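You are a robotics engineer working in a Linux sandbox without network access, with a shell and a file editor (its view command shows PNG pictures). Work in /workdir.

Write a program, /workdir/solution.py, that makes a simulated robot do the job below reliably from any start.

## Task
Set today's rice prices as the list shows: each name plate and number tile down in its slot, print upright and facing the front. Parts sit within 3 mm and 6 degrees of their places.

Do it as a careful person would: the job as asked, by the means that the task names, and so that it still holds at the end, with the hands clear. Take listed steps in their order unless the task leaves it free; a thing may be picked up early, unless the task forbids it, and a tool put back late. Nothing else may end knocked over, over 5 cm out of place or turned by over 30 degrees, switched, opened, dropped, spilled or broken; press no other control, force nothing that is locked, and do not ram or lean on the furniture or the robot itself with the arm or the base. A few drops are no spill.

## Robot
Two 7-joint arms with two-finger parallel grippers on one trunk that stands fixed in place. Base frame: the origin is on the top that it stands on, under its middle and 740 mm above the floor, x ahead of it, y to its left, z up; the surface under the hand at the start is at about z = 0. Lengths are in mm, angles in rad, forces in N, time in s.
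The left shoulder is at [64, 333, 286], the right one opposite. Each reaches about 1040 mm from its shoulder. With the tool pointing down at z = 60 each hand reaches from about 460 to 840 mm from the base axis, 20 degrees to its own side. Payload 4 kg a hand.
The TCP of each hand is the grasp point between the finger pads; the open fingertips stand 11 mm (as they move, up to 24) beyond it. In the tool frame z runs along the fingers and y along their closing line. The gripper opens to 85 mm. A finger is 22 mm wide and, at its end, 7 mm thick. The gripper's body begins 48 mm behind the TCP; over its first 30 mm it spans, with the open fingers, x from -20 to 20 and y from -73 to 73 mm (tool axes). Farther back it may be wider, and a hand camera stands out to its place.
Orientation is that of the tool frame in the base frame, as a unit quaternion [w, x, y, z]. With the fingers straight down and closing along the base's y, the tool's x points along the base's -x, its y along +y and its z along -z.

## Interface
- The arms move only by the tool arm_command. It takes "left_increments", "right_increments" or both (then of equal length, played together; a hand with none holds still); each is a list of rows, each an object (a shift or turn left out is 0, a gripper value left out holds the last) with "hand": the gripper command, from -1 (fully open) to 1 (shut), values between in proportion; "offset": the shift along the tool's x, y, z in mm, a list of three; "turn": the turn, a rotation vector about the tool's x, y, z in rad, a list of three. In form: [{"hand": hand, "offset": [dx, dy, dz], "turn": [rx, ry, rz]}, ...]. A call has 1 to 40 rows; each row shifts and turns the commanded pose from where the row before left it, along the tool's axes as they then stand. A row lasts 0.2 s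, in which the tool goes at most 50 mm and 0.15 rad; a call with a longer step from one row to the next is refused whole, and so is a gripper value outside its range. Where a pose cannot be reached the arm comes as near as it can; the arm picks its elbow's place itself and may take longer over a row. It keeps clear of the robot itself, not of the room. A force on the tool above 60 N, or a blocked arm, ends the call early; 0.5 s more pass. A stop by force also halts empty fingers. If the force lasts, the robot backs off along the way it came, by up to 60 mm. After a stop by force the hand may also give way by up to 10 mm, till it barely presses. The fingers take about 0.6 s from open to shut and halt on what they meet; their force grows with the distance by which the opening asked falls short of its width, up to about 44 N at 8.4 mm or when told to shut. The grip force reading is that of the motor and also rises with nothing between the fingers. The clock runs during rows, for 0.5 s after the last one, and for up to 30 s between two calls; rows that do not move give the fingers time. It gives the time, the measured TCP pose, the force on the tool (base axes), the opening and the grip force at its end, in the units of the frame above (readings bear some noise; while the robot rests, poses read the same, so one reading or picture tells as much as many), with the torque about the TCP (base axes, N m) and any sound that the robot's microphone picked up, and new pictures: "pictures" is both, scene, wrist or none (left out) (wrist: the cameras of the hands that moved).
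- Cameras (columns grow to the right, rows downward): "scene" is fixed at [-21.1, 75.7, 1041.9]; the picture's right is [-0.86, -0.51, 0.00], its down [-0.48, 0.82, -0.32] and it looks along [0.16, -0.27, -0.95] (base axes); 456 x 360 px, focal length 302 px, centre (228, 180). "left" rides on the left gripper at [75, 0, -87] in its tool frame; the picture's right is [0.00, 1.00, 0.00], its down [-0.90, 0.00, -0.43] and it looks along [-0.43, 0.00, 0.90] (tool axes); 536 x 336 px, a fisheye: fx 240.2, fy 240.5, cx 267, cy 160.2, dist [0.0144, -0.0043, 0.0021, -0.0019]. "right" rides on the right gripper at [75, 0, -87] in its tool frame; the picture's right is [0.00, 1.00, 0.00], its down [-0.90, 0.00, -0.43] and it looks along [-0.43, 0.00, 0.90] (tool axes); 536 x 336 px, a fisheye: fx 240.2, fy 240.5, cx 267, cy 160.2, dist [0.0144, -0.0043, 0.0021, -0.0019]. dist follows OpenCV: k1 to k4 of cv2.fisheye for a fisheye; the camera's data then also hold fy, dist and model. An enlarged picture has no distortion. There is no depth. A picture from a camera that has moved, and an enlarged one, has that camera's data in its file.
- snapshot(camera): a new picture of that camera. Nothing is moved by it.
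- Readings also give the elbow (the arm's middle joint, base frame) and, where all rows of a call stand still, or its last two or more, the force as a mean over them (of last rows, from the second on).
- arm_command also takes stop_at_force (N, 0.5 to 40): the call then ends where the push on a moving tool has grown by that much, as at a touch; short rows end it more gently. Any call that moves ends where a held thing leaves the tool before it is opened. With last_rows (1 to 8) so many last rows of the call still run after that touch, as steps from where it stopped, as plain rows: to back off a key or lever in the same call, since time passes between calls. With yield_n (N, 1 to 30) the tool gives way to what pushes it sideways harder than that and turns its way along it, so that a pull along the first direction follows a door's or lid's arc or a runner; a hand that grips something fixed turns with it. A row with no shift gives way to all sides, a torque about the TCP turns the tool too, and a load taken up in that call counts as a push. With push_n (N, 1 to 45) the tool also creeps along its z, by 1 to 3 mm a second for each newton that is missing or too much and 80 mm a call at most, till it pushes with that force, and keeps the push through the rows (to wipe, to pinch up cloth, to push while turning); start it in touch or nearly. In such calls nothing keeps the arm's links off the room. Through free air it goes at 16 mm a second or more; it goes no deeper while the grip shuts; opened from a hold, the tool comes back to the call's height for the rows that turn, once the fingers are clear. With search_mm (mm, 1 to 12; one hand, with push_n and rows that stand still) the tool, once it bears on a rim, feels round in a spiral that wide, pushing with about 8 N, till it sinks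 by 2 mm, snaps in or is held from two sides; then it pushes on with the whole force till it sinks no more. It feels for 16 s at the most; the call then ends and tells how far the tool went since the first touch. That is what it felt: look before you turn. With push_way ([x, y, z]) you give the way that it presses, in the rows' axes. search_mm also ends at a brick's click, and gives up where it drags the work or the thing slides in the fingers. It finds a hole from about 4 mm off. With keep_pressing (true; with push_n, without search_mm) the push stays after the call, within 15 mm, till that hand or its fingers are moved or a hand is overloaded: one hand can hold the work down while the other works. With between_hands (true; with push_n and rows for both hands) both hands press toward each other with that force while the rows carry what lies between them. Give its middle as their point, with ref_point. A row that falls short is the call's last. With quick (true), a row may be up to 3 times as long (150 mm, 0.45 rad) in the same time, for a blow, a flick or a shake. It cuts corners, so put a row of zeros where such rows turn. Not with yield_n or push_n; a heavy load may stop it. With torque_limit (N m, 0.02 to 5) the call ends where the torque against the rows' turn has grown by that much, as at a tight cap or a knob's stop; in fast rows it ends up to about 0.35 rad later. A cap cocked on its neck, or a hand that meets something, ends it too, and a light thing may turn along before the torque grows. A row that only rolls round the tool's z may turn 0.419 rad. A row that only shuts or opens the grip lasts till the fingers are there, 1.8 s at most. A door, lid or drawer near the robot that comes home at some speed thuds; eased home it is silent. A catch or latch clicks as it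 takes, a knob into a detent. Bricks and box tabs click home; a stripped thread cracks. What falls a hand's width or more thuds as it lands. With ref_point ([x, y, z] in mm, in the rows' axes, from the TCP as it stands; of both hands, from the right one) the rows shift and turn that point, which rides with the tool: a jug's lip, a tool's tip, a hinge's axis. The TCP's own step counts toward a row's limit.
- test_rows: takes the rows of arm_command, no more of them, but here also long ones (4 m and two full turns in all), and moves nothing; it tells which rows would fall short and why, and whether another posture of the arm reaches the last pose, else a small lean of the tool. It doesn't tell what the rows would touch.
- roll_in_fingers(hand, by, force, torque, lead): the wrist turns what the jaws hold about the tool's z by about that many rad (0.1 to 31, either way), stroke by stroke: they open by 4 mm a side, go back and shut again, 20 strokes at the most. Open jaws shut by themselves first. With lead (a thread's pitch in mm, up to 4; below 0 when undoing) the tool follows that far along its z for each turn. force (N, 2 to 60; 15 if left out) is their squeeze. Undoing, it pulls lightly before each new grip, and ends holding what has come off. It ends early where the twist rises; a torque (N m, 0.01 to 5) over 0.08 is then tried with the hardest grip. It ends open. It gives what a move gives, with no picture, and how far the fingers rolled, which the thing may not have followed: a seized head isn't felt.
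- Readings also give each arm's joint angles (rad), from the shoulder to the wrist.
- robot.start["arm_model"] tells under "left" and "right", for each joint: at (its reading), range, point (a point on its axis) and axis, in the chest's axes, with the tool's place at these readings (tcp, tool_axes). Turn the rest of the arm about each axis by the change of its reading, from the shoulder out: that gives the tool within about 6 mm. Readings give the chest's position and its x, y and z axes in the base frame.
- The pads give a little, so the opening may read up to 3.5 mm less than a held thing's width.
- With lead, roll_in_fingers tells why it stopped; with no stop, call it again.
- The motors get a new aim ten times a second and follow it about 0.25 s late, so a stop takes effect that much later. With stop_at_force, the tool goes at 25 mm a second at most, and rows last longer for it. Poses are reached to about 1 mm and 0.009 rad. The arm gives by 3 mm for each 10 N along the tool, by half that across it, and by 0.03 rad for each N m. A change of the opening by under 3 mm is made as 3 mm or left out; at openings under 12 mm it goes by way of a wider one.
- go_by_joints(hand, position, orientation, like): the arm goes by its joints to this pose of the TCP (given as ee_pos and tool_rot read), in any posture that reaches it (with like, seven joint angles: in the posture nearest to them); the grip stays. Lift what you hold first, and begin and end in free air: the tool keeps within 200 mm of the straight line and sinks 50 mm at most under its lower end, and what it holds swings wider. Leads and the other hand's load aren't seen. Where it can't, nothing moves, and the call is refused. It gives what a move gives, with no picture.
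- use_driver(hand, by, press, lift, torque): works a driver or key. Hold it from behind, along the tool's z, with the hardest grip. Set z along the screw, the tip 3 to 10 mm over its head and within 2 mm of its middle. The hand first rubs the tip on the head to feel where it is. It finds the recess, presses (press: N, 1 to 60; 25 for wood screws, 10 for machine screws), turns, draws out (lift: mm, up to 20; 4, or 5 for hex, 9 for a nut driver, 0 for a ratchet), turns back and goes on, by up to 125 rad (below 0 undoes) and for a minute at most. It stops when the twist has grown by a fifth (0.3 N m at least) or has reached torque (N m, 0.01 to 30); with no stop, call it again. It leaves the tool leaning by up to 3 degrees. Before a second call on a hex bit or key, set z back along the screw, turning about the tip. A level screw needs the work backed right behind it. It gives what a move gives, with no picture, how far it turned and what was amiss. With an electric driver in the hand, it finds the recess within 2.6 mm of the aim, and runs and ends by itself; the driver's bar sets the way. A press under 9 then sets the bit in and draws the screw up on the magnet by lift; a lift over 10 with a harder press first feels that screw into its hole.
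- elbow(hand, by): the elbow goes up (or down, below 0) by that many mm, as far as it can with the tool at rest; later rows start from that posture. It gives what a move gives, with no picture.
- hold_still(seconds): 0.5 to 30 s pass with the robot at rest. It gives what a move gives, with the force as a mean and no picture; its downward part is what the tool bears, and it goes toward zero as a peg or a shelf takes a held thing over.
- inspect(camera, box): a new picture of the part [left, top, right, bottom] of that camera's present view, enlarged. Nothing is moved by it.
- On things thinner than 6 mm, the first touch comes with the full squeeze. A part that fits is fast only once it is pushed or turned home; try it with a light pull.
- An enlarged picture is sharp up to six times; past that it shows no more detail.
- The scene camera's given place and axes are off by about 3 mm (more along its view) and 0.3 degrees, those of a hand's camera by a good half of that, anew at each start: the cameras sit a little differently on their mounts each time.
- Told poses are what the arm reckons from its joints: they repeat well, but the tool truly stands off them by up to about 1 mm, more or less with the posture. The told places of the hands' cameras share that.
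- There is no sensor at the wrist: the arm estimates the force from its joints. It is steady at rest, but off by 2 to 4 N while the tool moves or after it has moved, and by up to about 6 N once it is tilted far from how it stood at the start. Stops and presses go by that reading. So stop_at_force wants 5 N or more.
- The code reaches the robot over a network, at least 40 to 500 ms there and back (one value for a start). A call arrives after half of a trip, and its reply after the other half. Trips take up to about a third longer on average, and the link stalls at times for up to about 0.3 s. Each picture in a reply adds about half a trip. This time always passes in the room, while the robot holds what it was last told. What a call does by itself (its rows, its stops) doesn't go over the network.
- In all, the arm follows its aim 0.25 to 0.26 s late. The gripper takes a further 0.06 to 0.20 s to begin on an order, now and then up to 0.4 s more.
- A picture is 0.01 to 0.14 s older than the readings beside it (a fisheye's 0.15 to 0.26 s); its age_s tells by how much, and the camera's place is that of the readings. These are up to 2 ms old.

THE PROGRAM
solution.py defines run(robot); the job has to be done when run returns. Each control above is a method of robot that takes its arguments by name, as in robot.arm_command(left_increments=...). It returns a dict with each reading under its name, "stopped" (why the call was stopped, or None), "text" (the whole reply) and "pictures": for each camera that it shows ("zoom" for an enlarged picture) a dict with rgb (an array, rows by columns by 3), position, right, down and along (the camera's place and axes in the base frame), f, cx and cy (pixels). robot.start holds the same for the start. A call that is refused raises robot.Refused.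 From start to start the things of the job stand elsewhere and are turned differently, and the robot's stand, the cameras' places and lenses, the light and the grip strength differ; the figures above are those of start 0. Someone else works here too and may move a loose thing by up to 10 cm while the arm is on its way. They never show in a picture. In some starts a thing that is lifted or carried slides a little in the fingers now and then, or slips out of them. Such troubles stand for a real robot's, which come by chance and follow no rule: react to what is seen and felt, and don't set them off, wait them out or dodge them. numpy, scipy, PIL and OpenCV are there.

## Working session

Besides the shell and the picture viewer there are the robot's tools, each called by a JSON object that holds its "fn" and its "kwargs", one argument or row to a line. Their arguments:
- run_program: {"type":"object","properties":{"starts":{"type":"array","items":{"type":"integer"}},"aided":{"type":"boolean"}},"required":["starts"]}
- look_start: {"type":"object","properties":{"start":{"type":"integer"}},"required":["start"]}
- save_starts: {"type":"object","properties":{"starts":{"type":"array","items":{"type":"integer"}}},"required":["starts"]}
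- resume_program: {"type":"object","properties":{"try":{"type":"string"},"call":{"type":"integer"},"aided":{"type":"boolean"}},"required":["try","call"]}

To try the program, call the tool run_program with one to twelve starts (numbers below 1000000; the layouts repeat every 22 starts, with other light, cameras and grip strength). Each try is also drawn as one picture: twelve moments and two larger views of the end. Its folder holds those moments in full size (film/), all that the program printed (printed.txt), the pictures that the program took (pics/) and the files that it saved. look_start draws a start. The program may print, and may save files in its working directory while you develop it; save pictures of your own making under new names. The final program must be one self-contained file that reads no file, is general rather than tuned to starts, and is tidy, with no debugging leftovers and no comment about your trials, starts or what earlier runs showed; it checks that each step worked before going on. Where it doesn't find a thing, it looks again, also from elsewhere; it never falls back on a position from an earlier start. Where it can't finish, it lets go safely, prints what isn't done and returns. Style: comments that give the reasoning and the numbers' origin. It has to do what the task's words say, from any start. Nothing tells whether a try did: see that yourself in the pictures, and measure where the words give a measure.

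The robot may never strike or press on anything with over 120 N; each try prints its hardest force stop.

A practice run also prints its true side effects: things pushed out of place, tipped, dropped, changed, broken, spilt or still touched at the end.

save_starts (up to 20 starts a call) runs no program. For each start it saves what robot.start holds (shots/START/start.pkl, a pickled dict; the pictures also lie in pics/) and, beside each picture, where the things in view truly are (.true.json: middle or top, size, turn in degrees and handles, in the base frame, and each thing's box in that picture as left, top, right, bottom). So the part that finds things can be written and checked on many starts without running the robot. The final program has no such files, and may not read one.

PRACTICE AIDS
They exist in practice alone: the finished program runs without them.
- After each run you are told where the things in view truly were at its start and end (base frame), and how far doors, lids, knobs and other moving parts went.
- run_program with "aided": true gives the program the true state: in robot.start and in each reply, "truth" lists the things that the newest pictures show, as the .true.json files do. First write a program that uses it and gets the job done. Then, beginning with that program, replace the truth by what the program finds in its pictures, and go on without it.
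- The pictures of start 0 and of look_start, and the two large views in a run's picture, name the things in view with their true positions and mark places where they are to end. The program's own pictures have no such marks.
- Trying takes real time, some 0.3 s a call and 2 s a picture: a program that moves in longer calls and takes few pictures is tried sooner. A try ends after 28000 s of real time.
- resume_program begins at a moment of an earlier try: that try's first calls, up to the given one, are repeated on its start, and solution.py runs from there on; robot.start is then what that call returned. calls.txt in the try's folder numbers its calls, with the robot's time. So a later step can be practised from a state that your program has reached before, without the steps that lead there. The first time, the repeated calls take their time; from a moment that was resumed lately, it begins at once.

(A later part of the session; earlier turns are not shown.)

```bash
cd /workdir && cat src/a_geom.py src/b_arm.py src/c_pic.py
```

```text
"""Set the rice prices: read the list, then move each plate and tile from its holder to its slot.

The list's cells have the colours of the pieces that they ask for. Each piece is pinched by its
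faces, carried upright and lowered into its slot, with a look before and after each of these steps.
One that slips out is searched for, picked up as it lies and, if need be, passed to the other hand.

Lengths are in mm and angles in rad. A pose is a 4x4 matrix in the base frame. Board, holders,
list and pieces all have x to the right as seen from their front, y to their back and z up.
"""
import contextlib
import functools
import itertools

import cv2
import numpy as np
from scipy.ndimage import gaussian_filter, gaussian_filter1d
from scipy.optimize import least_squares, linear_sum_assignment
from scipy.spatial.distance import cdist
from scipy.spatial.transform import Rotation

HANDS = ("left", "right")
UP = np.array([0.0, 0.0, 1.0])


class Trouble(Exception):
    """A step did not work; the text says what was seen or felt."""


class NoWay(Trouble):
    """No posture or path was found, or the robot refused it."""


class Hopeless(Trouble):
    """All has been tried that trying again would try."""


# ---------------------------------------------------------------------------- poses and boxes
def pose(at=(0, 0, 0), turn=(0, 0, 0)):
    """The pose with this place and this rotation vector."""
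    result = np.eye(4)
    result[:3, :3] = Rotation.from_rotvec(np.array(turn, float)).as_matrix()
    result[:3, 3] = at
    return result


def pose_of_axes(at, x, y, z):
    result = np.eye(4)
    result[:3] = np.column_stack([x, y, z, at])
    return result


def flat_pose(x, y, yaw):
    return pose((x, y, 0), (0, 0, yaw))


def yaw_of(frame):
    return np.arctan2(frame[1, 0], frame[0, 0])


def raised(frame, by):
    return pose((0, 0, by)) @ frame


def backed(tool, by):
    """The tool drawn back along its fingers."""
    return tool @ pose((0, 0, -by))


def nudged(frame, change):
    """The pose shifted along and turned about its own axes."""
    return frame @ pose(change[:3], change[3:])


def inverse(frame):
    return np.linalg.inv(frame)


def apply(frame, points):
    return np.asarray(points, float) @ frame[:3, :3].T + frame[:3, 3]


def turn_of(frame):
    return Rotation.from_matrix(frame[:3, :3]).as_rotvec()


def gap(one, other):
    """The distance and the angle between two poses."""
    step = inverse(one) @ other
    return np.linalg.norm(step[:3, 3]), np.linalg.norm(turn_of(step))


def close_to(one, other, distance, angle):
    return np.all(np.array(gap(one, other)) < (distance, angle))


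def unit(vectors):
    return vectors / np.maximum(np.linalg.norm(vectors, axis=-1, keepdims=True), 1e-9)


def direction(bearing, dip):
    """The unit vector with this bearing that points this far below the level, in degrees."""
    bearing, dip = np.radians([bearing, dip])
    return np.array([np.cos(bearing) * np.cos(dip), np.sin(bearing) * np.cos(dip), -np.sin(dip)])


def ramp(values, zero, one):
    return np.clip((values - zero) / (one - zero), 0, 1).astype(np.float32)


def grid(*axes):
    return np.stack(np.meshgrid(*axes, indexing="ij"), -1).reshape(-1, len(axes)).astype(float)


def block(foot, size):
    """A box, as (pose of its middle, half sizes), that stands on the pose foot."""
    return foot @ pose((0, 0, size[2] / 2)), np.array(size, float) / 2


def placed(frame, boxes):
    return [(frame @ middle, half) for middle, half in boxes]


def grown(boxes, by):
    return [(middle, half + by) for middle, half in boxes]


def shell(boxes, spacing):
    """Points on the boxes' surfaces, corners included, at most spacing apart."""
    points = []
    for middle, half in boxes:
        lattice = grid(*[np.linspace(-1, 1, int(2 * size / spacing) + 2) for size in half])
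        points.append(apply(middle, lattice[np.abs(lattice).max(1) == 1] * half))
    return np.concatenate(points)


def outside(points, boxes):
    """How far each point lies outside the nearest box; below 0 within one."""
    columns = np.reshape(points, (-1, 3)).T.copy()
    least = np.full(columns.shape[1], np.inf)
    for middle, half in boxes:
        beyond = np.abs(middle[:3, :3].T @ (columns - middle[:3, 3:])) - half[:, None]
        least = np.minimum(least, np.sqrt((np.maximum(beyond, 0) ** 2).sum(0)) + np.minimum(beyond.max(0), 0))
    return least.reshape(np.shape(points)[:-1])


# ---------------------------------------------------------------------------- the things
# All sizes were measured in enlarged pictures of the hand cameras. A piece's frame is at its middle.
THICK, HEIGHT = 7.0, 56.0
SIZE = {"plate": np.array([100.0, THICK, HEIGHT]), "tile": np.array([40.0, THICK, HEIGHT])}
PRINT_WIDTH = {"plate": 82.0, "tile": 20.0}
# A box looks the same after these half turns; only the print tells them apart.
FLIPS = [pose(turn=np.pi * np.array(axis)) for axis in ((0, 0, 0), (0, 0, 1), (0, 1, 0), (1, 0, 0))]

SOCKET = 12.0                        # depth of a slot; its 2 mm lead-in catches a piece 2.4 mm off
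STEP_RUN, BOARD_WIDTH = 46.0, 248.0
TREADS = [((step - 1.5) * STEP_RUN, 22.0 + 24.0 * step) for step in range(4)]    # as (y, z)
# The slots, from the low step up and from left to right, as (kind, pose of the piece).
SLOTS = [(kind, pose((x, y, z + HEIGHT / 2)))
         for y, z in TREADS for kind, x in (("plate", -56.5), ("tile", 36.5), ("tile", 90.5))]
STEP_BOXES = [block(pose((0, y, 0)), (BOARD_WIDTH, STEP_RUN, z)) for y, z in TREADS]
RIM_BOXES = [block(raised(slot, -HEIGHT / 2), (SIZE[kind][0] + 9.3, THICK + 8.9, SOCKET)) for kind, slot in SLOTS]

# A holder is a base with rows of sockets, in which the pieces' feet stand 20 above the table.
BASES = {"plate": (242.0, 110.0, 18.0), "tile": (210.0, 144.0, 18.0)}
SEAT_ROWS = {"plate": ((-60, 60), (-28, 28)), "tile": ((-70, 0, 70), (-50, 0, 50))}
SEATS = {kind: [pose((x, y, 20 + HEIGHT / 2)) for y in ys for x in xs] for kind, (xs, ys) in SEAT_ROWS.items()}
SEAT_BOXES = {kind: [block(raised(seat, -2 - HEIGHT / 2), (SIZE[kind][0] + 11, THICK + 10.4, SOCKET))
                     for seat in seats] for kind, seats in SEATS.items()}

# The list is a 420 x 300 sheet that leans back by 30 degrees on two ribs and a base plate. Its
# cells, as (left, right, bottom, top) on the sheet, come in the order of SLOTS.
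SHEET = pose((0, -96, 86), (-np.radians(30.5), 0, 0))
CELLS = [(left, right, 15 + 65 * row, 68 + 65 * row)
         for row in range(4) for left, right in ((-126, 44), (65, 120), (133, 188))]
LIST_BOXES = [block(SHEET @ pose((0, 3, 0)), (420, 6, 300)), block(pose(), (348, 202, 4))]
LIST_BOXES += [block(pose((x, 5, 0)), (10, 190, 86)) for x in (-120, 120)]

BODIES = {"board": STEP_BOXES + RIM_BOXES, "list": LIST_BOXES}
BODIES.update({kind: [block(pose(), size)] + SEAT_BOXES[kind] for kind, size in BASES.items()})
SOCKETS = {("board", number): slot for number, slot in enumerate(SLOTS)}
SOCKETS.update({(kind, number): (kind, seat) for kind in SEATS for number, seat in enumerate(SEATS[kind])})
CLUTTER_TOP = 95.0                   # the cartons, 90 high, are the tallest things that are not modelled


def piece_box(frame, kind):
    return frame, SIZE[kind] / 2


def on_sheet(points):
    return apply(SHEET, np.insert(np.array(points, float), 1, 0, axis=-1))


# ---------------------------------------------------------------------------- the arms
WIDE = 85.0    # the gripper's full opening


def fingertip(opening):
    """How far the fingertips stand beyond the TCP: they ride on 57 mm links, 11 when open, 24 when shut."""
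    return np.sqrt(57 ** 2 - (opening / 2 - 5.7) ** 2) - 32.6


def hand_boxes(opening):
    """The hand's shape in the tool frame, as the other hand's camera shows it."""
    inner, tip = opening / 2, fingertip(opening)
    boxes = [block(pose((0, 0, -98)), (40, 80, 50)), block(pose((0, 0, -155)), (76, 76, 60)),    # palm and wrist
             block(pose((81, 0, -118)), (34, 34, 40)), block(pose((-42, 0, -119)), (32, 34, 40))]    # cameras
    knuckle = np.array([56 + 0.04 * opening, -62 - 0.25 * opening])
    links = (((inner + 23, tip - 48), knuckle, 28), ((inner + 9, tip - 46), (13, -74), 40), ((31, -80), knuckle, 14))
    for side in (-1, 1):
        boxes += [block(pose((0, side * (inner + 3.5), tip - 38)), (22, 7, 38)),
                  block(pose((0, side * (inner + 9.5), tip - 41)), (20, 6, 34)),
                  block(pose((0, side * (inner + 15), tip - 56)), (28, 28, 17))]
        for one, other, width in links:
            (y, z), (run, rise) = np.add(one, other) / 2, np.subtract(other, one)
            boxes.append((pose((0, side * y, z), (np.arctan2(-side * run, rise), 0, 0)),
                          np.array([width, 13, np.hypot(run, rise) + 12]) / 2))
    return boxes


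# For quick checks, balls (x, y, z, radius) in the tool frame cover the same shape and the arm's end.
WRIST_BALLS = np.array([(0, 0, -255, 48), (0, 0, -205, 46), (0, 0, -160, 46), (52, 22, -165, 30), (52, -22, -165, 30)])
HAND_BALLS = np.r_[WRIST_BALLS, [(0, 0, -112, 44), (84, 0, -103, 28), (50, 0, -112, 22), (-42, 0, -99, 27),
                                 (0, 48, -70, 19), (0, -48, -70, 19), (0, 0, -70, 26)]].astype(float)


def finger_balls(opening):
    inner, tip = opening / 2, fingertip(opening)
    return np.array([ball for side in (-1, 1) for ball in
                     ((0, side * (inner + 14), tip - 52, 23), (0, side * (inner + 5), tip - 14, 17))])


# The trunk's mast leans back from the base's origin and carries a head.
MAST_BALLS = np.array([(0, 0, 30, 50), (40, 0, 105, 40), (-40, 0, 105, 45), (-120, -15, 820, 115)]
                      + [(-160 * t, 0, 120 + 590 * t, 30) for t in np.linspace(0, 1, 15)], float)


class Arm:
    """Kinematics from robot.start["arm_model"]. With all joints at zero the arm stands straight
    up, and its axes are z, y, z, y, z, y, z: a shoulder, an elbow and a wrist."""

    def __init__(self, name, start):
        model = start["arm_model"][name]
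        self.name = name
        self.low, self.high = np.array(model["range"]).T
        chain = pose_of_axes(start["chest position"], *start["chest axes"])
        axes, points = [], []
        for axis, point, reading in zip(unit(np.array(model["axis"])), np.array(model["point"]), model["at"]):
            axes.append(chain[:3, :3] @ axis)
            points.append(apply(chain, point))
            chain = chain @ pose(point, -reading * axis) @ pose(-point)
        self.axes, self.points = np.array(axes), np.array(points)
        self.twists = np.zeros((7, 4, 4))    # each joint's motion per rad
        self.twists[:, :3, :3] = np.cross(np.eye(3), self.axes[:, None])
        self.twists[:, :3, 3] = np.cross(self.points, self.axes)
        self.tool = chain @ pose_of_axes(model["tcp"], *model["tool_axes"])
        self.signs = np.sign(self.axes.sum(1))
        self.shoulder, elbow, wrist = self.points[[1, 3, 5]]
        self.upper, self.fore = elbow[2] - self.shoulder[2], wrist[2] - elbow[2]
        self.hand_length = self.tool[2, 3] - wrist[2]
        # The links are about 46 thick, and their housings bulge at the joints.
        self.column = np.array([(*self.points[0, :2], z, 47 + 13 * ramp(z, 160, 280)) for z in range(30, 290, 25)])
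        self.links = [(1, self.shoulder + UP * self.upper * t, r) for t, r in
                      ((0.2, 56), (0.36, 50), (0.52, 48), (0.68, 52), (0.84, 60), (1, 66))]
        self.links += [(3, elbow + UP * self.fore * t, r) for t, r in
                       ((0.22, 60), (0.42, 50), (0.62, 48), (0.82, 52), (1, 58))]

    def chain(self, joints):
        """For each link and posture the motion from the zero posture (Rodrigues), and the tool's poses."""
        angles, twists = joints.T[..., None, None], self.twists[:, None]
        steps = np.eye(4) + np.sin(angles) * twists + (1 - np.cos(angles)) * (twists @ twists)
        motions = np.array(list(itertools.accumulate(steps, np.matmul)))
        return motions, motions[-1] @ self.tool

    def tool_at(self, joints):
        return self.chain(np.array([joints], float))[1][0]

    def balls(self, joints, tool_balls):
        """The middles (postures, balls, 3) and the radii of the balls that cover the moving links."""
        motions, tools = self.chain(joints)
        links = [motions[link][:, :3, :3] @ point + motions[link][:, :3, 3] for link, point, _ in self.links]
        hand = tool_balls[:, :3] @ tools[:, :3, :3].transpose(0, 2, 1) + tools[:, None, :3, 3]
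        radii = np.r_[[radius for _, _, radius in self.links], tool_balls[:, 3]]
        return np.concatenate([np.stack(links, 1), hand], 1), radii

    def follow(self, joints, target):
        """Bring each posture to the target by the least joint motion; tells which got there."""
        for _ in range(8):
            motions, tools = self.chain(joints)
            # A lever of 300 makes shifts and turns weigh alike.
            turn = Rotation.from_matrix(target[:3, :3] @ tools[:, :3, :3].transpose(0, 2, 1)).as_rotvec()
            error = np.c_[(target[:3, 3] - tools[:, :3, 3]) / 300, turn]
            there = np.linalg.norm(error, axis=1) < 1e-3
            if there.all():
                break
            axes = np.einsum("jnab,jb->nja", motions[..., :3, :3], self.axes)
            points = np.einsum("jnab,jb->nja", motions[..., :3, :], np.c_[self.points, np.ones(7)])
            jacobian = np.concatenate([np.cross(axes, tools[:, None, :3, 3] - points) / 300, axes], 2)
            normal = jacobian.transpose(0, 2, 1) @ jacobian + 1e-4 * np.eye(6)
            joints = joints + np.clip((jacobian @ np.linalg.solve(normal, error[..., None]))[..., 0], -0.3, 0.3)
        return joints, there

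    def postures(self, target):
        """Postures that reach the target with the elbow up or to a side and the wrist either way.
        The closed form leaves out the few mm by which the axes miss each other; follow mends that."""
        reach = target[:3, 3] - self.hand_length * target[:3, 2] - self.shoulder
        bend = (reach @ reach - self.upper ** 2 - self.fore ** 2) / (2 * self.upper * self.fore)
        if not np.cos(self.high[3]) < bend < 1:
            return np.zeros((0, 7))
        q4 = np.arccos(bend)
        q3 = np.linspace(-1.65, 1.65, 23)
        q3 = q3[np.abs(self.fore * np.sin(q4) * np.sin(q3)) < np.hypot(*reach[:2])]
        ahead, aside = self.fore * np.sin(q4) * np.array([np.cos(q3), np.sin(q3)])
        out = np.sqrt(reach[0] ** 2 + reach[1] ** 2 - aside ** 2)
        q2 = np.arctan2(out, reach[2]) - np.arctan2(ahead, self.upper + self.fore * bend)
        q1 = np.arctan2(reach[1], reach[0]) - np.arctan2(aside, out)
        joints = np.column_stack([q1, q2, q3, q4 + 0 * q3, 0 * q3, 0 * q3, 0 * q3])
        rest = self.chain(joints * self.signs)[0][3][:, :3, :3].transpose(0, 2, 1) \
            @ target[:3, :3] @ self.tool[:3, :3].T
        joints[:, 4] = np.arctan2(rest[:, 1, 2], rest[:, 0, 2])
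        joints[:, 5] = np.arccos(np.clip(rest[:, 2, 2], -1, 1))
        joints[:, 6] = np.arctan2(rest[:, 2, 1], -rest[:, 2, 0])
        flipped = joints * (1, 1, 1, 1, 1, -1, 1) + (0, 0, 0, 0, np.pi, 0, np.pi)
        joints, there = self.follow(np.r_[joints, flipped] * self.signs, target)
        joints = (joints[there] + np.pi) % (2 * np.pi) - np.pi
        return joints[self.margin(joints) > 0.03]

    def margin(self, joints):
        return np.minimum(joints - self.low, self.high - joints).min(-1)

    def strain(self, joints):
        """A cost that grows near a joint's end, a straight elbow or wrist, and with a low elbow."""
        near_end = np.maximum(0.35 - np.minimum(joints - self.low, self.high - joints), 0) / 0.35
        straight = np.maximum(0.6 - joints[:, 3], 0) / 0.6 + 0.5 * np.maximum(0.3 - np.abs(joints[:, 5]), 0) / 0.3
        return 4 * (near_end ** 2).sum(1) + 4 * straight ** 2 + 0.5 * joints[:, 2] ** 2


class Room:
    """What one arm has to keep clear of: boxes, balls (the mast and the other arm), the table's
    clutter, the bounds of the work in x and y, and postures in which it has met something."""

    def __init__(self, arm, boxes, balls, bounds, blocked):
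        self.arm, self.boxes, self.balls, self.bounds, self.blocked = arm, boxes, balls, bounds, blocked

    def clearance(self, joints, load=None):
        """The least free distance for each posture. On the way, load gives the balls of the fingers
        and what they hold. Without it the hand is at work, close to things by design, and only the
        arm is checked against those."""
        middles, radii = self.arm.balls(joints, HAND_BALLS if load is None else np.r_[HAND_BALLS, load])
        links = len(self.arm.links)
        arm = slice(links + len(WRIST_BALLS) if load is None else None)

        def between(some, balls):
            apart = cdist(middles[:, some].reshape(-1, 3), balls[:, :3]) - balls[:, 3]
            return (apart.min(1).reshape(len(joints), -1) - radii[some]).min(1)

        # A hand at work may go below the clutter's top; a load is carried just above it.
        floor = np.full(len(radii), CLUTTER_TOP)
        floor[links + 2:] = 0 if load is None else CLUTTER_TOP - 20
        inside = np.minimum(middles[..., :2] - self.bounds[0], self.bounds[1] - middles[..., :2]).min(2)
        free = [(middles[..., 2] - radii - floor).min(1), (inside - radii).min(1),
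                (outside(middles[:, arm], self.boxes) - radii[arm]).min(1),
                between(slice(None), self.balls), between(slice(links - 2, None), self.arm.column),
                (np.linalg.norm(middles[:, links:, None] - middles[:, None, :5], axis=-1)    # hand and upper arm
                 - radii[links:, None] - radii[:5]).min((1, 2))]
        free += [200 * (np.abs(joints - posture).max(1) - 0.3) for posture in self.blocked]
        return np.min(free, axis=0)

    def way(self, begin, end, load):
        """Postures from begin to end between which the joints can go straight: at once, by a raised
        middle, or else as two random trees find them (RRT-connect)."""
        ends = np.array([begin, end])
        at_ends = self.clearance(ends, load)

        def is_open(*nodes):
            joints = np.concatenate([np.linspace(one, other, int(np.abs(other - one).max() / 0.04) + 2)
                                     for one, other in zip(nodes, nodes[1:])])
            # 12 mm to spare; near an end that has less, the demand grows by 30 mm for each rad.
            demand = (at_ends - 3 + 30 * np.abs(joints[:, None] - ends).max(2)).min(1)
            return np.all(self.clearance(joints, load) >= np.minimum(demand, 12))

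        if is_open(begin, end):
            return [begin, end]
        middle = ends.mean(0)
        for rise in (30, 60, 100, 150):
            (via,), (there,) = self.arm.follow(middle[None], raised(self.arm.tool_at(middle), rise))
            if there and self.arm.margin(via) > 0.05 and is_open(begin, via, end):
                return [begin, via, end]
        chance = np.random.default_rng(0)
        low = np.maximum(ends.min(0) - 0.8, self.arm.low + 0.08)
        high = np.minimum(ends.max(0) + 0.8, self.arm.high - 0.08)
        trees = [[[begin]], [[end]]]     # each node is kept as the whole way from its root

        def nearest(tree, joints):
            return min(tree, key=lambda way: np.abs(way[-1] - joints).sum())

        for attempt in range(1500):
            growing, other = trees[attempt % 2], trees[1 - attempt % 2]
            aim = chance.uniform(low, high)
            way = nearest(growing, aim)
            node = way[-1] + (aim - way[-1]) * min(1, chance.uniform(0.1, 0.7) / np.abs(aim - way[-1]).max())
            if not is_open(way[-1], node):
                continue
            growing.append(way + [node])
            rest = nearest(other, node)
            if is_open(node, rest[-1]):
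                whole = (growing[-1] + rest[::-1])[::1 if attempt % 2 == 0 else -1]
                short = [0]
                while short[-1] < len(whole) - 1:
                    short.append(next((k for k in range(len(whole) - 1, short[-1] + 1, -1)
                                       if is_open(whole[short[-1]], whole[k])), short[-1] + 1))
                return [whole[k] for k in short]
        raise NoWay(f"the {self.arm.name} arm finds no free way")


# ---------------------------------------------------------------------------- pictures
WOOD = np.array([4.9, 0.25, 0.45], np.float32)    # the table top's usual tone


def tones(rgb):
    """Brightness, redness and yellowness as logarithms, so that shade and colour cast only shift
    them. The 12 keeps the grain of dark pixels out."""
    red, green, blue = np.moveaxis(np.log(np.asarray(rgb, np.float32) + 12), -1, 0)
    return np.stack([(red + green + blue) / 3, red - green, green - blue], -1)


def colour_cast(picture):
    """What a camera adds to all tones. The wood just ahead of the robot is the grey card; farther out
    a view may show much floor, whose tone is too like it."""
    table = grid(np.arange(50, 480, 8), np.arange(-560, 561, 8), [0])
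    off = picture.tone_at(table[picture.sees(table)]) - WOOD
    wood = off[np.all(np.abs(off) < (0.7, 0.22, 0.32), axis=1)]
    return np.median(wood, axis=0) if len(wood) > 100 else np.zeros(3, np.float32)


def crossing(box, eye, rays):
    """How far from the eye each ray enters the box; infinite where it misses."""
    middle, half = box
    origin, rays = (eye - middle[:3, 3]) @ middle[:3, :3], rays @ middle[:3, :3] + 1e-12
    one, other = (-half - origin) / rays, (half - origin) / rays
    enter, leave = np.minimum(one, other).max(-1), np.maximum(one, other).min(-1)
    return np.where((enter < leave) & (leave > 0), enter, np.inf)


class Picture:
    """A picture with its camera. mount corrects the told camera pose, in the camera's own axes.
    boxes and balls cover the robot, which hides what is behind it."""

    def __init__(self, data, mount=np.eye(4), cast=0.0, boxes=(), balls=()):
        self.data, self.cast, self.boxes, self.balls = data, cast, list(boxes), balls
        self.rgb = np.asarray(data["rgb"], np.float32)
        self.told = pose_of_axes(data["position"], data["right"], data["down"], data["along"])
        self.told[:3, :3] = Rotation.from_matrix(self.told[:3, :3]).as_matrix()
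        self.camera = self.told @ mount
        self.eye = self.camera[:3, 3]
        self.focal = np.array([data["f"], data.get("fy", data["f"])])
        self.centre = np.array([data["cx"], data["cy"]])
        self.size = np.array(self.rgb.shape[1::-1])
        self.fisheye = data.get("model") == "fisheye"

    def tones(self):
        return tones(cv2.GaussianBlur(self.rgb, (0, 0), 0.7)) - self.cast

    def bend(self, angle):
        return 1 + sum(k * angle ** (2 * i + 2) for i, k in enumerate(self.data["dist"]))

    def project(self, points, camera=None):
        seen = apply(inverse(self.camera if camera is None else camera), points)
        if self.fisheye:
            radius = np.maximum(np.linalg.norm(seen[..., :2], axis=-1, keepdims=True), 1e-9)
            angle = np.minimum(np.arctan2(radius, seen[..., 2:]), 1.5)
            return seen[..., :2] / radius * angle * self.bend(angle) * self.focal + self.centre
        return seen[..., :2] / np.maximum(seen[..., 2:], 1e-3) * self.focal + self.centre

    def rays(self, pixels):
        """Unit directions in the base frame."""
        flat = (np.asarray(pixels, float) - self.centre) / self.focal
        along = np.ones(flat.shape[:-1] + (1,))
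        if self.fisheye:
            radius = np.maximum(np.linalg.norm(flat, axis=-1, keepdims=True), 1e-9)
            angle = radius / self.bend(radius / self.bend(radius))
            flat, along = flat / radius * np.sin(angle), np.cos(angle)
        return unit(np.concatenate([flat, along], -1)) @ self.camera[:3, :3].T

    def shows(self, pixels):
        inside = ((pixels >= 1) & (pixels <= self.size - 2)).all(-1)
        if self.fisheye:    # the lens's image circle ends about 1.1 rad off its axis
            inside &= np.linalg.norm((pixels - self.centre) / self.focal, axis=-1) < 1.08
        return inside

    def read(self, pixels, layer=None):
        """The colours (or the values of a layer of the picture's size) at these pixels."""
        layer = self.rgb if layer is None else layer
        flat = np.clip(pixels, -10, 10000).astype(np.float32).reshape(-1, 2)
        rows = np.resize(flat, (len(flat) // 1000 + 1, 1000, 2))    # remap takes no very long row
        values = cv2.remap(layer, rows, None, cv2.INTER_LINEAR)
        return values.reshape(-1, *layer.shape[2:])[:len(flat)].reshape(pixels.shape[:-1] + layer.shape[2:])

    def tone_at(self, points):
        return tones(self.read(self.project(points))) - self.cast

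    def depth(self, rays, boxes, balls=()):
        """How far each ray goes till it meets one of the boxes or balls."""
        depth = np.full(len(rays), np.inf)

        def grazing(middle, radius):
            toward = middle - self.eye
            along = rays @ toward
            return np.flatnonzero((toward @ toward - along ** 2 < radius ** 2) & (along > -radius)), along

        for box in boxes:
            near, _ = grazing(box[0][:3, 3], np.linalg.norm(box[1]))
            depth[near] = np.minimum(depth[near], crossing(box, self.eye, rays[near]))
        for ball in balls:
            near, along = grazing(ball[:3], ball[3])
            depth[near] = np.minimum(depth[near], along[near])
        return depth

    def sees(self, points, boxes=()):
        """Which points lie in the picture with nothing between them and the camera. Boxes are taken
        0.1 smaller, so that their own surface counts as seen."""
        depth = self.depth(unit(points - self.eye), grown(boxes, -0.1) + self.boxes, self.balls)
        return self.shows(self.project(points)) & (depth > np.linalg.norm(points - self.eye, axis=-1) - 0.1)

    def render(self, groups=()):
        """For each pixel the distance to what it should show, and what that is: 0 for the table,
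        1 and up for these groups of boxes, -1 for the robot or nothing."""
        pixels = grid(np.arange(self.size[1]), np.arange(self.size[0]))[:, ::-1]
        rays = self.rays(pixels)
        depths = [self.depth(rays, self.boxes, self.balls), self.eye[2] / np.maximum(-rays[:, 2], 0.05)]
        depths = np.array(depths + [self.depth(rays, boxes) for boxes in groups], np.float32)
        labels = np.where(self.shows(pixels), depths.argmin(0) - 1, -1)
        return depths.min(0).reshape(self.size[::-1]), labels.reshape(self.size[::-1])
```

```bash
cd /workdir && cat src/d_fit.py src/e_loose.py
```

```text
# ---------------------------------------------------------------------------- fitting models to edges
class Edges:
    """Points on a model's edges, with each edge's direction, in the model's own frame. With bright,
    the edges run anticlockwise (seen from above) round something redder than its surroundings."""

    def __init__(self, lines, spacing, bright=False):
        points, ways = [], []
        for one, other in lines:
            count = max(3, int(np.linalg.norm(other - one) / spacing))
            points.append(one + np.outer((np.arange(count) + 0.75) / (count + 0.5), other - one))
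            ways.append(np.tile(unit(other - one), (count, 1)))
        self.points, self.ways, self.bright = np.concatenate(points), np.concatenate(ways), bright


def ring(corners):
    return list(zip(corners, np.roll(corners, -1, axis=0)))


def top_corners(box):
    return apply(box[0], box[1] * np.array([(-1, -1, 1), (1, -1, 1), (1, 1, 1), (-1, 1, 1)]))


def box_lines(box):
    top = top_corners(box)
    bottom = top - 2 * box[1][2] * box[0][:3, 2]
    return ring(top) + list(zip(top, bottom)) + ring(bottom)


class Sighting:
    """How strong an edge the picture has across each visible point of a model near a pose."""

    def __init__(self, picture, edges, frame, boxes, reach):
        self.picture = picture
        points, ways = apply(frame, edges.points), edges.ways @ frame[:3, :3].T
        self.pixels = picture.project(points)
        run = picture.project(points + ways) - self.pixels
        self.scale = picture.focal[0] / np.linalg.norm(points - picture.eye, axis=1)    # px per mm
        keep = picture.sees(points, boxes) & (np.linalg.norm(run, axis=1) > 0.25 * self.scale)
        self.points, self.pixels, self.scale, run = edges.points[keep], self.pixels[keep], self.scale[keep], run[keep]
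        # Each direction gets the same say, or long edges would drown the short ones that cross them.
        axis = np.abs(edges.ways[keep]).argmax(1)
        self.share = 1 / np.maximum(np.bincount(axis, minlength=3), 0.04 * len(keep) + 2)[axis]
        along = unit(run)
        self.across = np.c_[-along[:, 1], along[:, 0]]
        self.typical = np.median(self.scale) if keep.any() else 1.0
        self.pitch = max(0.5, reach * self.typical / 40)
        count = int((reach * self.typical + 3) / self.pitch)
        self.offsets = np.arange(-count, count + 1) * self.pitch
        lines = self.pixels[:, None] + self.offsets[:, None] * self.across[:, None]
        colours = np.mean([picture.read(lines + aside * along[:, None]) for aside in (-2, -1, 0, 1, 2)], axis=0)
        slope = gaussian_filter1d(colours, max(1.0, 0.9 / self.pitch), axis=1, order=1)
        rise = np.maximum(-slope[..., 0], 0) if edges.bright else np.linalg.norm(slope, axis=-1) * 0.7
        # The step in grey levels that this slope stands for; wood grain makes up to about 15.
        self.step = rise * 2.5 * max(1.0, 1.2 / self.pitch) * picture.shows(lines)
        self.strength = self.step ** 2 / (self.step ** 2 + (60 if edges.bright else 22) ** 2)

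    def shift(self, frame, camera=None):
        """How many px across its edge each point lies from where it was looked for."""
        return ((self.picture.project(apply(frame, self.points), camera) - self.pixels) * self.across).sum(1)

    def support(self, shifts, blur=0.0):
        """The points' edge strengths at these shifts, summed by their shares; blur is in mm."""
        strength = self.strength
        if blur:
            strength = gaussian_filter1d(strength, max(0.3, blur * self.typical / self.pitch), axis=1)
        index = np.rint((shifts - self.offsets[0]) / self.pitch).astype(int)
        return strength[np.arange(len(strength)), np.clip(index, 0, len(self.offsets) - 1)] @ self.share

    def lock(self, frame, within):
        """Tie each point to the strongest edge near where the pose puts it."""
        away = (self.offsets - self.shift(frame)[:, None]) / np.maximum(within * self.scale, 1.5)[:, None]
        step, rows = self.step, np.arange(len(self.step))
        peaks = np.zeros(step.shape, bool)
        peaks[:, 1:-1] = (step[:, 1:-1] > step[:, :-2]) & (step[:, 1:-1] >= step[:, 2:])
        merit = peaks * self.strength * np.exp(-away ** 2 / 2)
        best = np.clip(merit.argmax(1), 1, step.shape[1] - 2)
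        before, at, after = step[rows, best - 1], step[rows, best], step[rows, best + 1]
        part = np.clip((before - after) / np.minimum(2 * (before - 2 * at + after), -1e-6), -0.5, 0.5)
        self.found = self.offsets[best] + part * self.pitch
        self.weight = self.strength[rows, best] * (merit[rows, best] > 0.1)

    def misfit(self, frame, camera=None, firm=False):
        """Residuals in units of the edges' noise (1 px); unless firm, strays are flattened."""
        error = self.shift(frame, camera) - self.found
        return self.weight * (error if firm else np.sign(error) * np.sqrt(np.log1p(error ** 2)))


class Model:
    """A rigid thing: its boxes, which hide its own far edges, its edges, and its half size."""

    def __init__(self, boxes, edges, lever):
        self.boxes, self.edges, self.lever = boxes, edges, lever

    def sight(self, pictures, frame, reach, others):
        return [Sighting(picture, self.edges, frame, placed(frame, self.boxes) + list(others), reach)
                for picture in pictures]

    def align(self, pictures, frame, spans, others=()):
        """Try all poses within spans (shifts along and turns about the model's own axes) and
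        return the one whose edges the pictures show best. The other boxes hide edges."""
        sizes = np.array(spans) * np.repeat((1, self.lever), 3)
        fine = max(sizes.max() / 9, 0.5)
        tries = grid(*[np.linspace(-span, span, 2 * int(np.ceil(size / fine)) + 1) for span, size in zip(spans, sizes)])
        total = -1e-6 * np.abs(tries).sum(1)    # where nothing is seen, the pose stays
        for seen in self.sight(pictures, frame, np.linalg.norm(sizes), others):
            small = np.diag((0.5, 0.5, 0.5, 0.005, 0.005, 0.005))
            slopes = np.array([seen.shift(nudged(frame, change)) / change.max() for change in small])
            total += np.concatenate([seen.support(some @ slopes, fine / 2)
                                     for some in np.array_split(tries, len(tries) // 2000 + 1)])
        return nudged(frame, tries[total.argmax()])

    def polish(self, pictures, frame, freedom, others=()):
        """Least squares on the nearest edges; freedom is how far each of the six directions may
        be expected to move. Returns the pose and the edges' mean strength, from 0 to 1."""
        freedom, change = np.array(freedom, float), np.zeros(6)
        for within in (1.2, 0.6):
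            now = nudged(frame, change * freedom)
            sightings = self.sight(pictures, now, 3.0, others)
            for seen in sightings:
                seen.lock(now, within)
            change = least_squares(lambda c: np.concatenate(
                [seen.misfit(nudged(frame, c * freedom)) for seen in sightings] + [c]), change, max_nfev=25).x
        frame = nudged(frame, change * freedom)
        support = sum(seen.support(seen.shift(frame)) for seen in sightings)
        return frame, support / max(sum(seen.share.sum() for seen in sightings), 1.5)


def piece_model(kind):
    """A piece's edges are rounded, which makes it look 0.2 smaller all round."""
    box, = grown([piece_box(np.eye(4), kind)], -0.2)
    return Model([box], Edges(box_lines(box), 4), np.linalg.norm(box[1]))


# ---------------------------------------------------------------------------- finding board, holders and list
def layers(picture):
    """For each pixel how much it looks like each kind of surface, from its tone against the table's."""
    light, red, yellow = np.moveaxis(picture.tones() - WOOD, -1, 0)
    foreign = ramp(np.hypot(red - 0.04, 0.8 * yellow), 0.14, 0.26)
    green = ramp(red, -0.30, -0.42) * ramp(yellow, -0.65, -0.5)
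    return {"green": green, "wood": 1 - foreign, "foreign": foreign,
            "brown": (1 - foreign) * ramp(red * 3 - light, 0.1, 0.45),
            "paper": ramp(light, -0.1, 0.15) * ramp(yellow, -0.1, -0.2) * ramp(red, -0.45, -0.35)}


def border(length, depth):
    return Edges(ring(top_corners(block(pose(), (length, depth, 0)))), 24).points


class Thing(Model):
    """A model that stands on the table, with marks (layer, weight, points) that say what its
    surfaces and surroundings look like."""

    def __init__(self, boxes, edges, lever, marks):
        super().__init__(boxes, edges, lever)
        self.marks = marks

    def guesses(self, pictures, middle, extent, yaw_span, others):
        """The best six poses for the marks, on a 4 mm and 3 degree grid about the pose middle."""
        cell, pad = 4.0, 70    # the pad is wider than any thing's half
        shape = (2 * np.array(extent) / cell).astype(int) + 1
        corner = middle[:2, 3] - extent
        table = np.stack(np.meshgrid(*[corner[i] + (np.arange(shape[i] + 2 * pad) - pad) * cell for i in (0, 1)],
                                     indexing="ij"), -1)
        maps = {}
        for picture in pictures:
            look, clear = layers(picture), (picture.render()[1] >= 0).astype(np.float32)
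            for z in {z for _, _, points in self.marks for z in points[:, 2]}:
                pixels = picture.project(np.dstack([table, np.full(table.shape[:2], z)]))
                shown = picture.read(pixels, clear)
                for layer in {layer for layer, _, points in self.marks if z in points[:, 2]}:
                    maps[layer, z] = maps.get((layer, z), 0) + (picture.read(pixels, look[layer]) - 0.5) * shown
        yaws = yaw_of(middle) + np.radians(np.arange(-yaw_span, yaw_span + 1, 3))
        scores = np.zeros((len(yaws), *shape), np.float32)
        for score, yaw in zip(scores, yaws):
            for layer, weight, points in self.marks:
                cells = np.rint(apply(flat_pose(0, 0, yaw), points)[:, :2] / cell).astype(int) + pad
                for (i, j), z in zip(cells, points[:, 2]):
                    score += maps[layer, z][i:i + shape[0], j:j + shape[1]] * np.float32(weight / len(points))
        # No thing's middle can be within 40 of another thing, unless that is as small as a piece.
        large = [box for box in others if box[1].max() > 60]
        scores[:, outside(np.dstack([table, np.full(table.shape[:2], 10)])[pad:-pad, pad:-pad], large) < 40] = -np.inf
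        found = []
        for _ in range(6):
            k, i, j = np.unravel_index(scores.argmax(), scores.shape)
            found.append(flat_pose(*(corner + cell * np.array([i, j])), yaws[k]))
            scores[max(k - 2, 0):k + 3, max(i - 3, 0):i + 4, max(j - 3, 0):j + 4] = -np.inf
        return found

    def likeness(self, pictures, frame, others):
        """How well the visible marks agree with the pictures: 1 for all, 0 for no better than chance."""
        total = 0.0
        looks = [layers(picture) for picture in pictures]
        for layer, weight, points in self.marks:
            points = apply(frame, points)
            hiding = list(others) + ([] if layer == "foreign" else placed(frame, self.boxes))
            values = np.concatenate([picture.read(picture.project(points), look[layer])[picture.sees(points, hiding)]
                                     for picture, look in zip(pictures, looks)])
            total += weight * (2 * values - 1).sum() / max(len(values), len(points) / 4)
        return total / sum(abs(weight) for _, weight, _ in self.marks)

    def settle(self, pictures, frame, span, others=()):
        """The pose on the table, within span of the given one, at which the edges fit; and how well."""
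        frame = flat_pose(*frame[:2, 3], yaw_of(frame))
        while span > 2:
            frame = self.align(pictures, frame, (span, span, 0, 0, 0, span / self.lever), others)
            span /= 3
        return self.polish(pictures, frame, (2, 2, 0.3, 0, 0, 0.02), others)

    def find(self, pictures, middle, extent, yaw_span, others):
        """The best pose in this part of the table, and a mark from 0 to 1 for how sure it is."""
        results = []
        for guess in [middle] + self.guesses(pictures, middle, extent, yaw_span, others):
            frame, support = self.settle(pictures, guess, 10, others)
            results.append((frame, np.sqrt(support * max(self.likeness(pictures, frame, others), 0))))
        return max(results, key=lambda result: result[1])


def board_thing(filled):
    """The green board with its white rims, and pieces in the slots whose numbers are in filled."""
    treads = np.concatenate([grid(np.linspace(-112, 112, 15), (y - 15, y + 14), [z]) for y, z in TREADS])
    rims = Edges([line for box in RIM_BOXES for line in ring(top_corners(box))], 8, bright=True)
    marks = [("green", 2, treads), ("green", -1, border(BOARD_WIDTH + 50, 4 * STEP_RUN + 50))]
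    return Thing(BODIES["board"] + [piece_box(SLOTS[i][1], SLOTS[i][0]) for i in filled], rims, 130, marks)


def holder_thing(kind, filled):
    """A brown holder with pieces in the seats whose numbers are in filled."""
    length, depth, top = BASES[kind]
    pieces = [box for i in filled for box in placed(SEATS[kind][i], piece_model(kind).boxes)]
    lines = [line for box in BODIES[kind][:1] + pieces for line in box_lines(box)]
    lines += [line for i, box in enumerate(SEAT_BOXES[kind]) if i not in filled for line in ring(top_corners(box))]
    rows = np.array(SEAT_ROWS[kind][1])
    lanes = np.r_[(rows[1:] + rows[:-1]) / 2, 8 - depth / 2, depth / 2 - 8]
    around = border(length + 24, depth + 24)
    marks = [("brown", 1, grid(np.linspace(8 - length / 2, length / 2 - 8, 14), lanes, [top])),
             ("brown", -0.7, around), ("wood", 0.5, around)]
    if filled:
        body = grid(np.arange(8 - SIZE[kind][0] / 2, SIZE[kind][0] / 2, 12), [0], (8, 24))
        marks.append(("foreign", min(1.0, 0.2 * len(filled)), np.concatenate([apply(box[0], body) for box in pieces])))
    return Thing(BODIES[kind] + pieces, Edges(lines, 8), 120, marks)


def list_thing():
    """White paper between the coloured cells, and a green bar under each row."""
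    outlines = [(-210, 210, 0, 300)] + CELLS + [(-138, 201, bottom - 7.5, bottom) for _, _, bottom, _ in CELLS[::3]]
    lines = [line for a, b, c, d in outlines for line in ring(on_sheet([(a, c), (b, c), (b, d), (a, d)]))]
    heights = 41 + 65 * np.arange(4)
    marks = [("paper", 2, on_sheet(grid((-205, -140, -133, 54, 126, 195, 203), heights))),
             ("paper", -1, on_sheet(grid((71, 77, 108, 114, 139, 145, 176, 182), heights))),
             ("green", 0.7, on_sheet(grid(np.linspace(-130, 195, 10), heights - 30)))]
    return Thing(LIST_BOXES[:1], Edges(lines, 16), 220, marks)


# ---------------------------------------------------------------------------- telling and finding pieces
def shades(tone):
    """The tones that a paint takes on in full light, with and without gloss, and down to deep shade,
    where much of the light comes off the wood and is warm."""
    light, red, yellow = tone
    green = light - (red - yellow) / 3
    linear = (np.maximum(np.exp([green + red, green, green - yellow]) - 12, 1) / 255) ** 2.2    # sRGB's gamma
    lit = grid(np.r_[np.geomspace(0.06, 1.6, 24), np.geomspace(0.4, 1.3, 12)], (0, 0, 0.006, 0.015, 0.04))
    warm = grid(np.geomspace(0.06, 0.5, 12), np.linspace(0.1, 0.5, 5))
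    colours = np.r_[lit[:, :1] * (linear + lit[:, 1:]), warm[:, :1] * linear * np.exp(warm[:, 1:] * (1, 0, -1.3))]
    return tones(255 * np.minimum(colours, 1) ** (1 / 2.2))


def tone_gap(one, other):
    """Brightness depends much on the light, so it counts little."""
    return np.linalg.norm((one - other) * (0.2, 1, 1), axis=-1)


def top_tone(picture, kind, frame):
    """The tone of a piece's top, which is blank and lit like the list; None if it is hidden."""
    half = SIZE[kind][0] / 2 - 3
    points = apply(frame, grid(np.linspace(-half, half, 16), (-1.5, 0, 1.5), [HEIGHT / 2]))
    points = points[picture.sees(points)]
    return np.median(picture.tone_at(points), axis=0) if len(points) > 10 else None


TONE_LOW, TONE_STEP, TONE_BINS = np.array([2.2, -1.7, -1.5]), np.array([0.15, 0.05, 0.05]), (26, 70, 72)


def tone_bins(tone):
    return tuple(np.moveaxis(np.clip((tone - TONE_LOW) / TONE_STEP, 0, np.array(TONE_BINS) - 1).astype(int), -1, 0))


def tone_density(samples, blur):
    """How often each tone occurs: a histogram, blurred by so many bins."""
    counts = np.bincount(np.ravel_multi_index(tone_bins(samples), TONE_BINS), minlength=np.prod(TONE_BINS))
    return gaussian_filter(counts.reshape(TONE_BINS).astype(np.float32) / max(len(samples), 1), blur)


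def skin(kind, spacing):
    """Points on a piece's surface; their normals, as long as the area that each stands for; and
    which of them may bear print, whichever way up the piece is."""
    size = SIZE[kind]
    ticks = [((np.arange(count) + 0.5) / count - 0.5) * side for count, side in zip(np.ceil(size / spacing), size)]
    points, normals = [], []
    for axis, sign in itertools.product(range(3), (-1, 1)):
        face = grid(*[[sign * size[i] / 2] if i == axis else ticks[i] for i in range(3)])
        points.append(face)
        normals.append(np.tile(np.eye(3)[axis] * sign * size.prod() / size[axis] / len(face), (len(face), 1)))
    points = np.concatenate(points)
    inked = (np.abs(points[:, 0]) < PRINT_WIDTH[kind] / 2) & (np.abs(points[:, 2]) < HEIGHT / 2 - 4)
    return points, np.concatenate(normals), inked


class Clue:
    """For each pixel of a picture the odds, from -1 to 1, that it shows a wanted piece rather than
    what should be there. usual holds the tone densities of the table and of each group of boxes.
    The robot's pixels count for nothing, unless the piece is aloft and so may be in front of them."""

    def __init__(self, picture, groups, usual, wanted, aloft=False):
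        self.picture = picture
        self.depth, labels = picture.render(groups)
        bins = tone_bins(picture.tones())
        # The small terms make a tone that fits neither count against the piece.
        odds = np.log((wanted[bins] + 3e-6) / (np.array(usual)[(np.maximum(labels, 0),) + bins] + 1e-5))
        least = 0.7 * ramp(wanted[bins], 1e-5, 1e-4) - 1    # and one that fits both counts little
        self.odds = (np.clip(odds / 1.5, least, 1) * ((labels >= 0) | aloft)).astype(np.float32)

    def at(self, points, odds=None):
        """The odds at these points, and which of them nothing known hides (with 4 mm of doubt)."""
        pixels = self.picture.project(points)
        seen = np.linalg.norm(points - self.picture.eye, axis=-1) < self.picture.read(pixels, self.depth) + 4
        return self.picture.read(pixels, self.odds if odds is None else odds) * seen, seen


def held_clue(picture, box, paint):
    """In a hand a piece is lit otherwise and may have anything behind it. So the tones are learnt from
    this picture: those near its paint where it should be, and all that lie 10 or more outside that."""
    tone = picture.tones()
    own = (picture.render([[box]])[1] == 1) & (paint[tone_bins(tone)] > 1e-5)
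    rest = picture.render([grown([box], 10)])[1] != 1
    blur = (0.8, 0.7, 0.7)
    return Clue(picture, [], [tone_density(tone[rest], blur)], paint / 4 + tone_density(tone[own], blur), aloft=True)


def agreement(clues, places):
    """How strongly the clues agree that the piece is at each place."""
    total, views = np.zeros(len(places)), np.zeros(len(places))
    for clue in clues:
        blur = 4 * clue.picture.focal[0] / np.linalg.norm(places.mean(0) - clue.picture.eye)    # 4 mm, in px
        odds, seen = clue.at(places, cv2.GaussianBlur(np.maximum(clue.odds, -0.3), (0, 0), blur))
        total, views = total + odds, views + seen
    return total / np.sqrt(np.maximum(views, 2))


def peaks(places, scores, count):
    """The best few places, about a piece's size apart."""
    found = []
    while len(found) < count and scores.max() > 0.1:
        found.append(places[scores.argmax()])
        scores = scores * (np.linalg.norm(places - found[-1], axis=1) > 45)
    return found


def cover(clues, kind, middles, turns, spacing):
    """For pieces in these poses: the odds summed over their visible area, and that area. A wrong colour
    counts little where print may be, and not at all on a face seen so aslant that it mirrors."""
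    points, normals, inked = skin(kind, spacing)
    places, facing = points @ turns.transpose(0, 2, 1) + middles[:, None], normals @ turns.transpose(0, 2, 1)
    total = visible = 0
    for clue in clues:
        odds, seen = clue.at(places)
        toward = clue.picture.eye - places
        area = np.maximum((unit(toward) * facing).sum(-1), 0) * seen
        matt = ramp(area / np.linalg.norm(normals, axis=1), 0.25, 0.45)
        squares = (toward ** 2).sum(-1)
        area *= squares.mean() / squares    # what is nearer fills more of the picture
        total = total + (area * np.where(odds > 0, odds, odds * matt * np.where(inked, 0.35, 1))).sum(1)
        visible = visible + (area * np.maximum(matt, odds)).sum(1)
    return total, visible


def lying(clues, kind, near):
    """Four poses near a place in which a piece covers the clues' odds best. Of 8000 random poses,
    most of them flat or on edge, the best are kept and shaken, by ever less."""
    chance, children = np.random.default_rng(0), 60
    middles = near + chance.normal(size=(8000, 3)) * SIZE[kind].sum() / 9
    middles[:, 2] = np.abs(middles[:, 2])
    resting = chance.random((6000, 3)) * (np.pi, 0, 0) + np.tile([(0, 0, 0), (0, 1, 0), (0, 0, 1)], (2000, 1)) * np.pi / 2
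    turns = Rotation.from_quat(np.r_[Rotation.from_euler("ZYX", resting).as_quat(), chance.normal(size=(2000, 4))])
    best = np.argsort(-cover(clues, kind, middles, turns.as_matrix(), 12)[0])[:16]
    for step in np.geomspace(8, 0.7, 16):
        parents = np.repeat(best, children)
        shake = chance.normal(size=(len(parents), 2, 3)) * chance.random((len(parents), 2, 1)) * step
        shake[::children] = 0
        middles, turns = middles[parents] + shake[:, 0], Rotation.from_rotvec(shake[:, 1] / 20) * turns[parents]
        scores = cover(clues, kind, middles, turns.as_matrix(), 9 if step > 2 else 5)[0].reshape(-1, children)
        best = (np.arange(len(scores)) * children + scores.argmax(1))[np.argsort(-scores.max(1))]
        best = best[:max(4, len(best) - 1)]
    return [pose(middles[i], turns[i].as_rotvec()) for i in best]


def slid(clues, kind, frame, free):
    """Six poses near frame in which a piece covers the clues' odds best, of those that differ from it
    in the free directions only, by up to 18 mm and 0.36 rad."""
    steps = grid(*[np.arange(-9, 10, 1 + (i > 2) / 2) if is_free else [0] for i, is_free in enumerate(free)])
    changes = steps * np.repeat((2, 0.04), 3)
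    turns = frame[:3, :3] @ Rotation.from_rotvec(changes[:, 3:]).as_matrix()
    scores = cover(clues, kind, apply(frame, changes[:, :3]), turns, 4)[0] - 3 * np.linalg.norm(steps, axis=1)
    found = []
    for _ in range(6):
        found.append(nudged(frame, changes[scores.argmax()]))
        scores[np.abs(steps - steps[scores.argmax()]).max(1) < 1.6] = -np.inf
    return found


def against_flips(picture, kind, frame, others):
    """For each of the FLIPS, how many 1 mm rows of the face in view speak against it. The print
    reaches from 8 below the front's middle to 20 above it, and all else is blank."""
    toward = unit(apply(inverse(frame), picture.eye))[1]
    against = np.zeros(4)
    if abs(toward) < 0.25:
        return against
    half = SIZE[kind][0] / 2 - 4
    for z in np.r_[-19:-12, -5:6, 13:20]:
        points = apply(frame, grid(np.arange(-half, half + 1), [np.sign(toward) * THICK / 2], [z]))
        if picture.sees(points, others).all():
            # Print is lighter or darker than both ends of its row; a shadow's edge is not.
            light = gaussian_filter1d(picture.tone_at(points)[:, 0], 0.7)
            inked = max(light.max() - light[[0, -1]].max(), light[[0, -1]].min() - light.min()) > 0.25
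            for number, flip in enumerate(FLIPS):
                against[number] += inked != (toward * flip[1, 1] < 0 and z * flip[2, 2] > -8)
    return against
```

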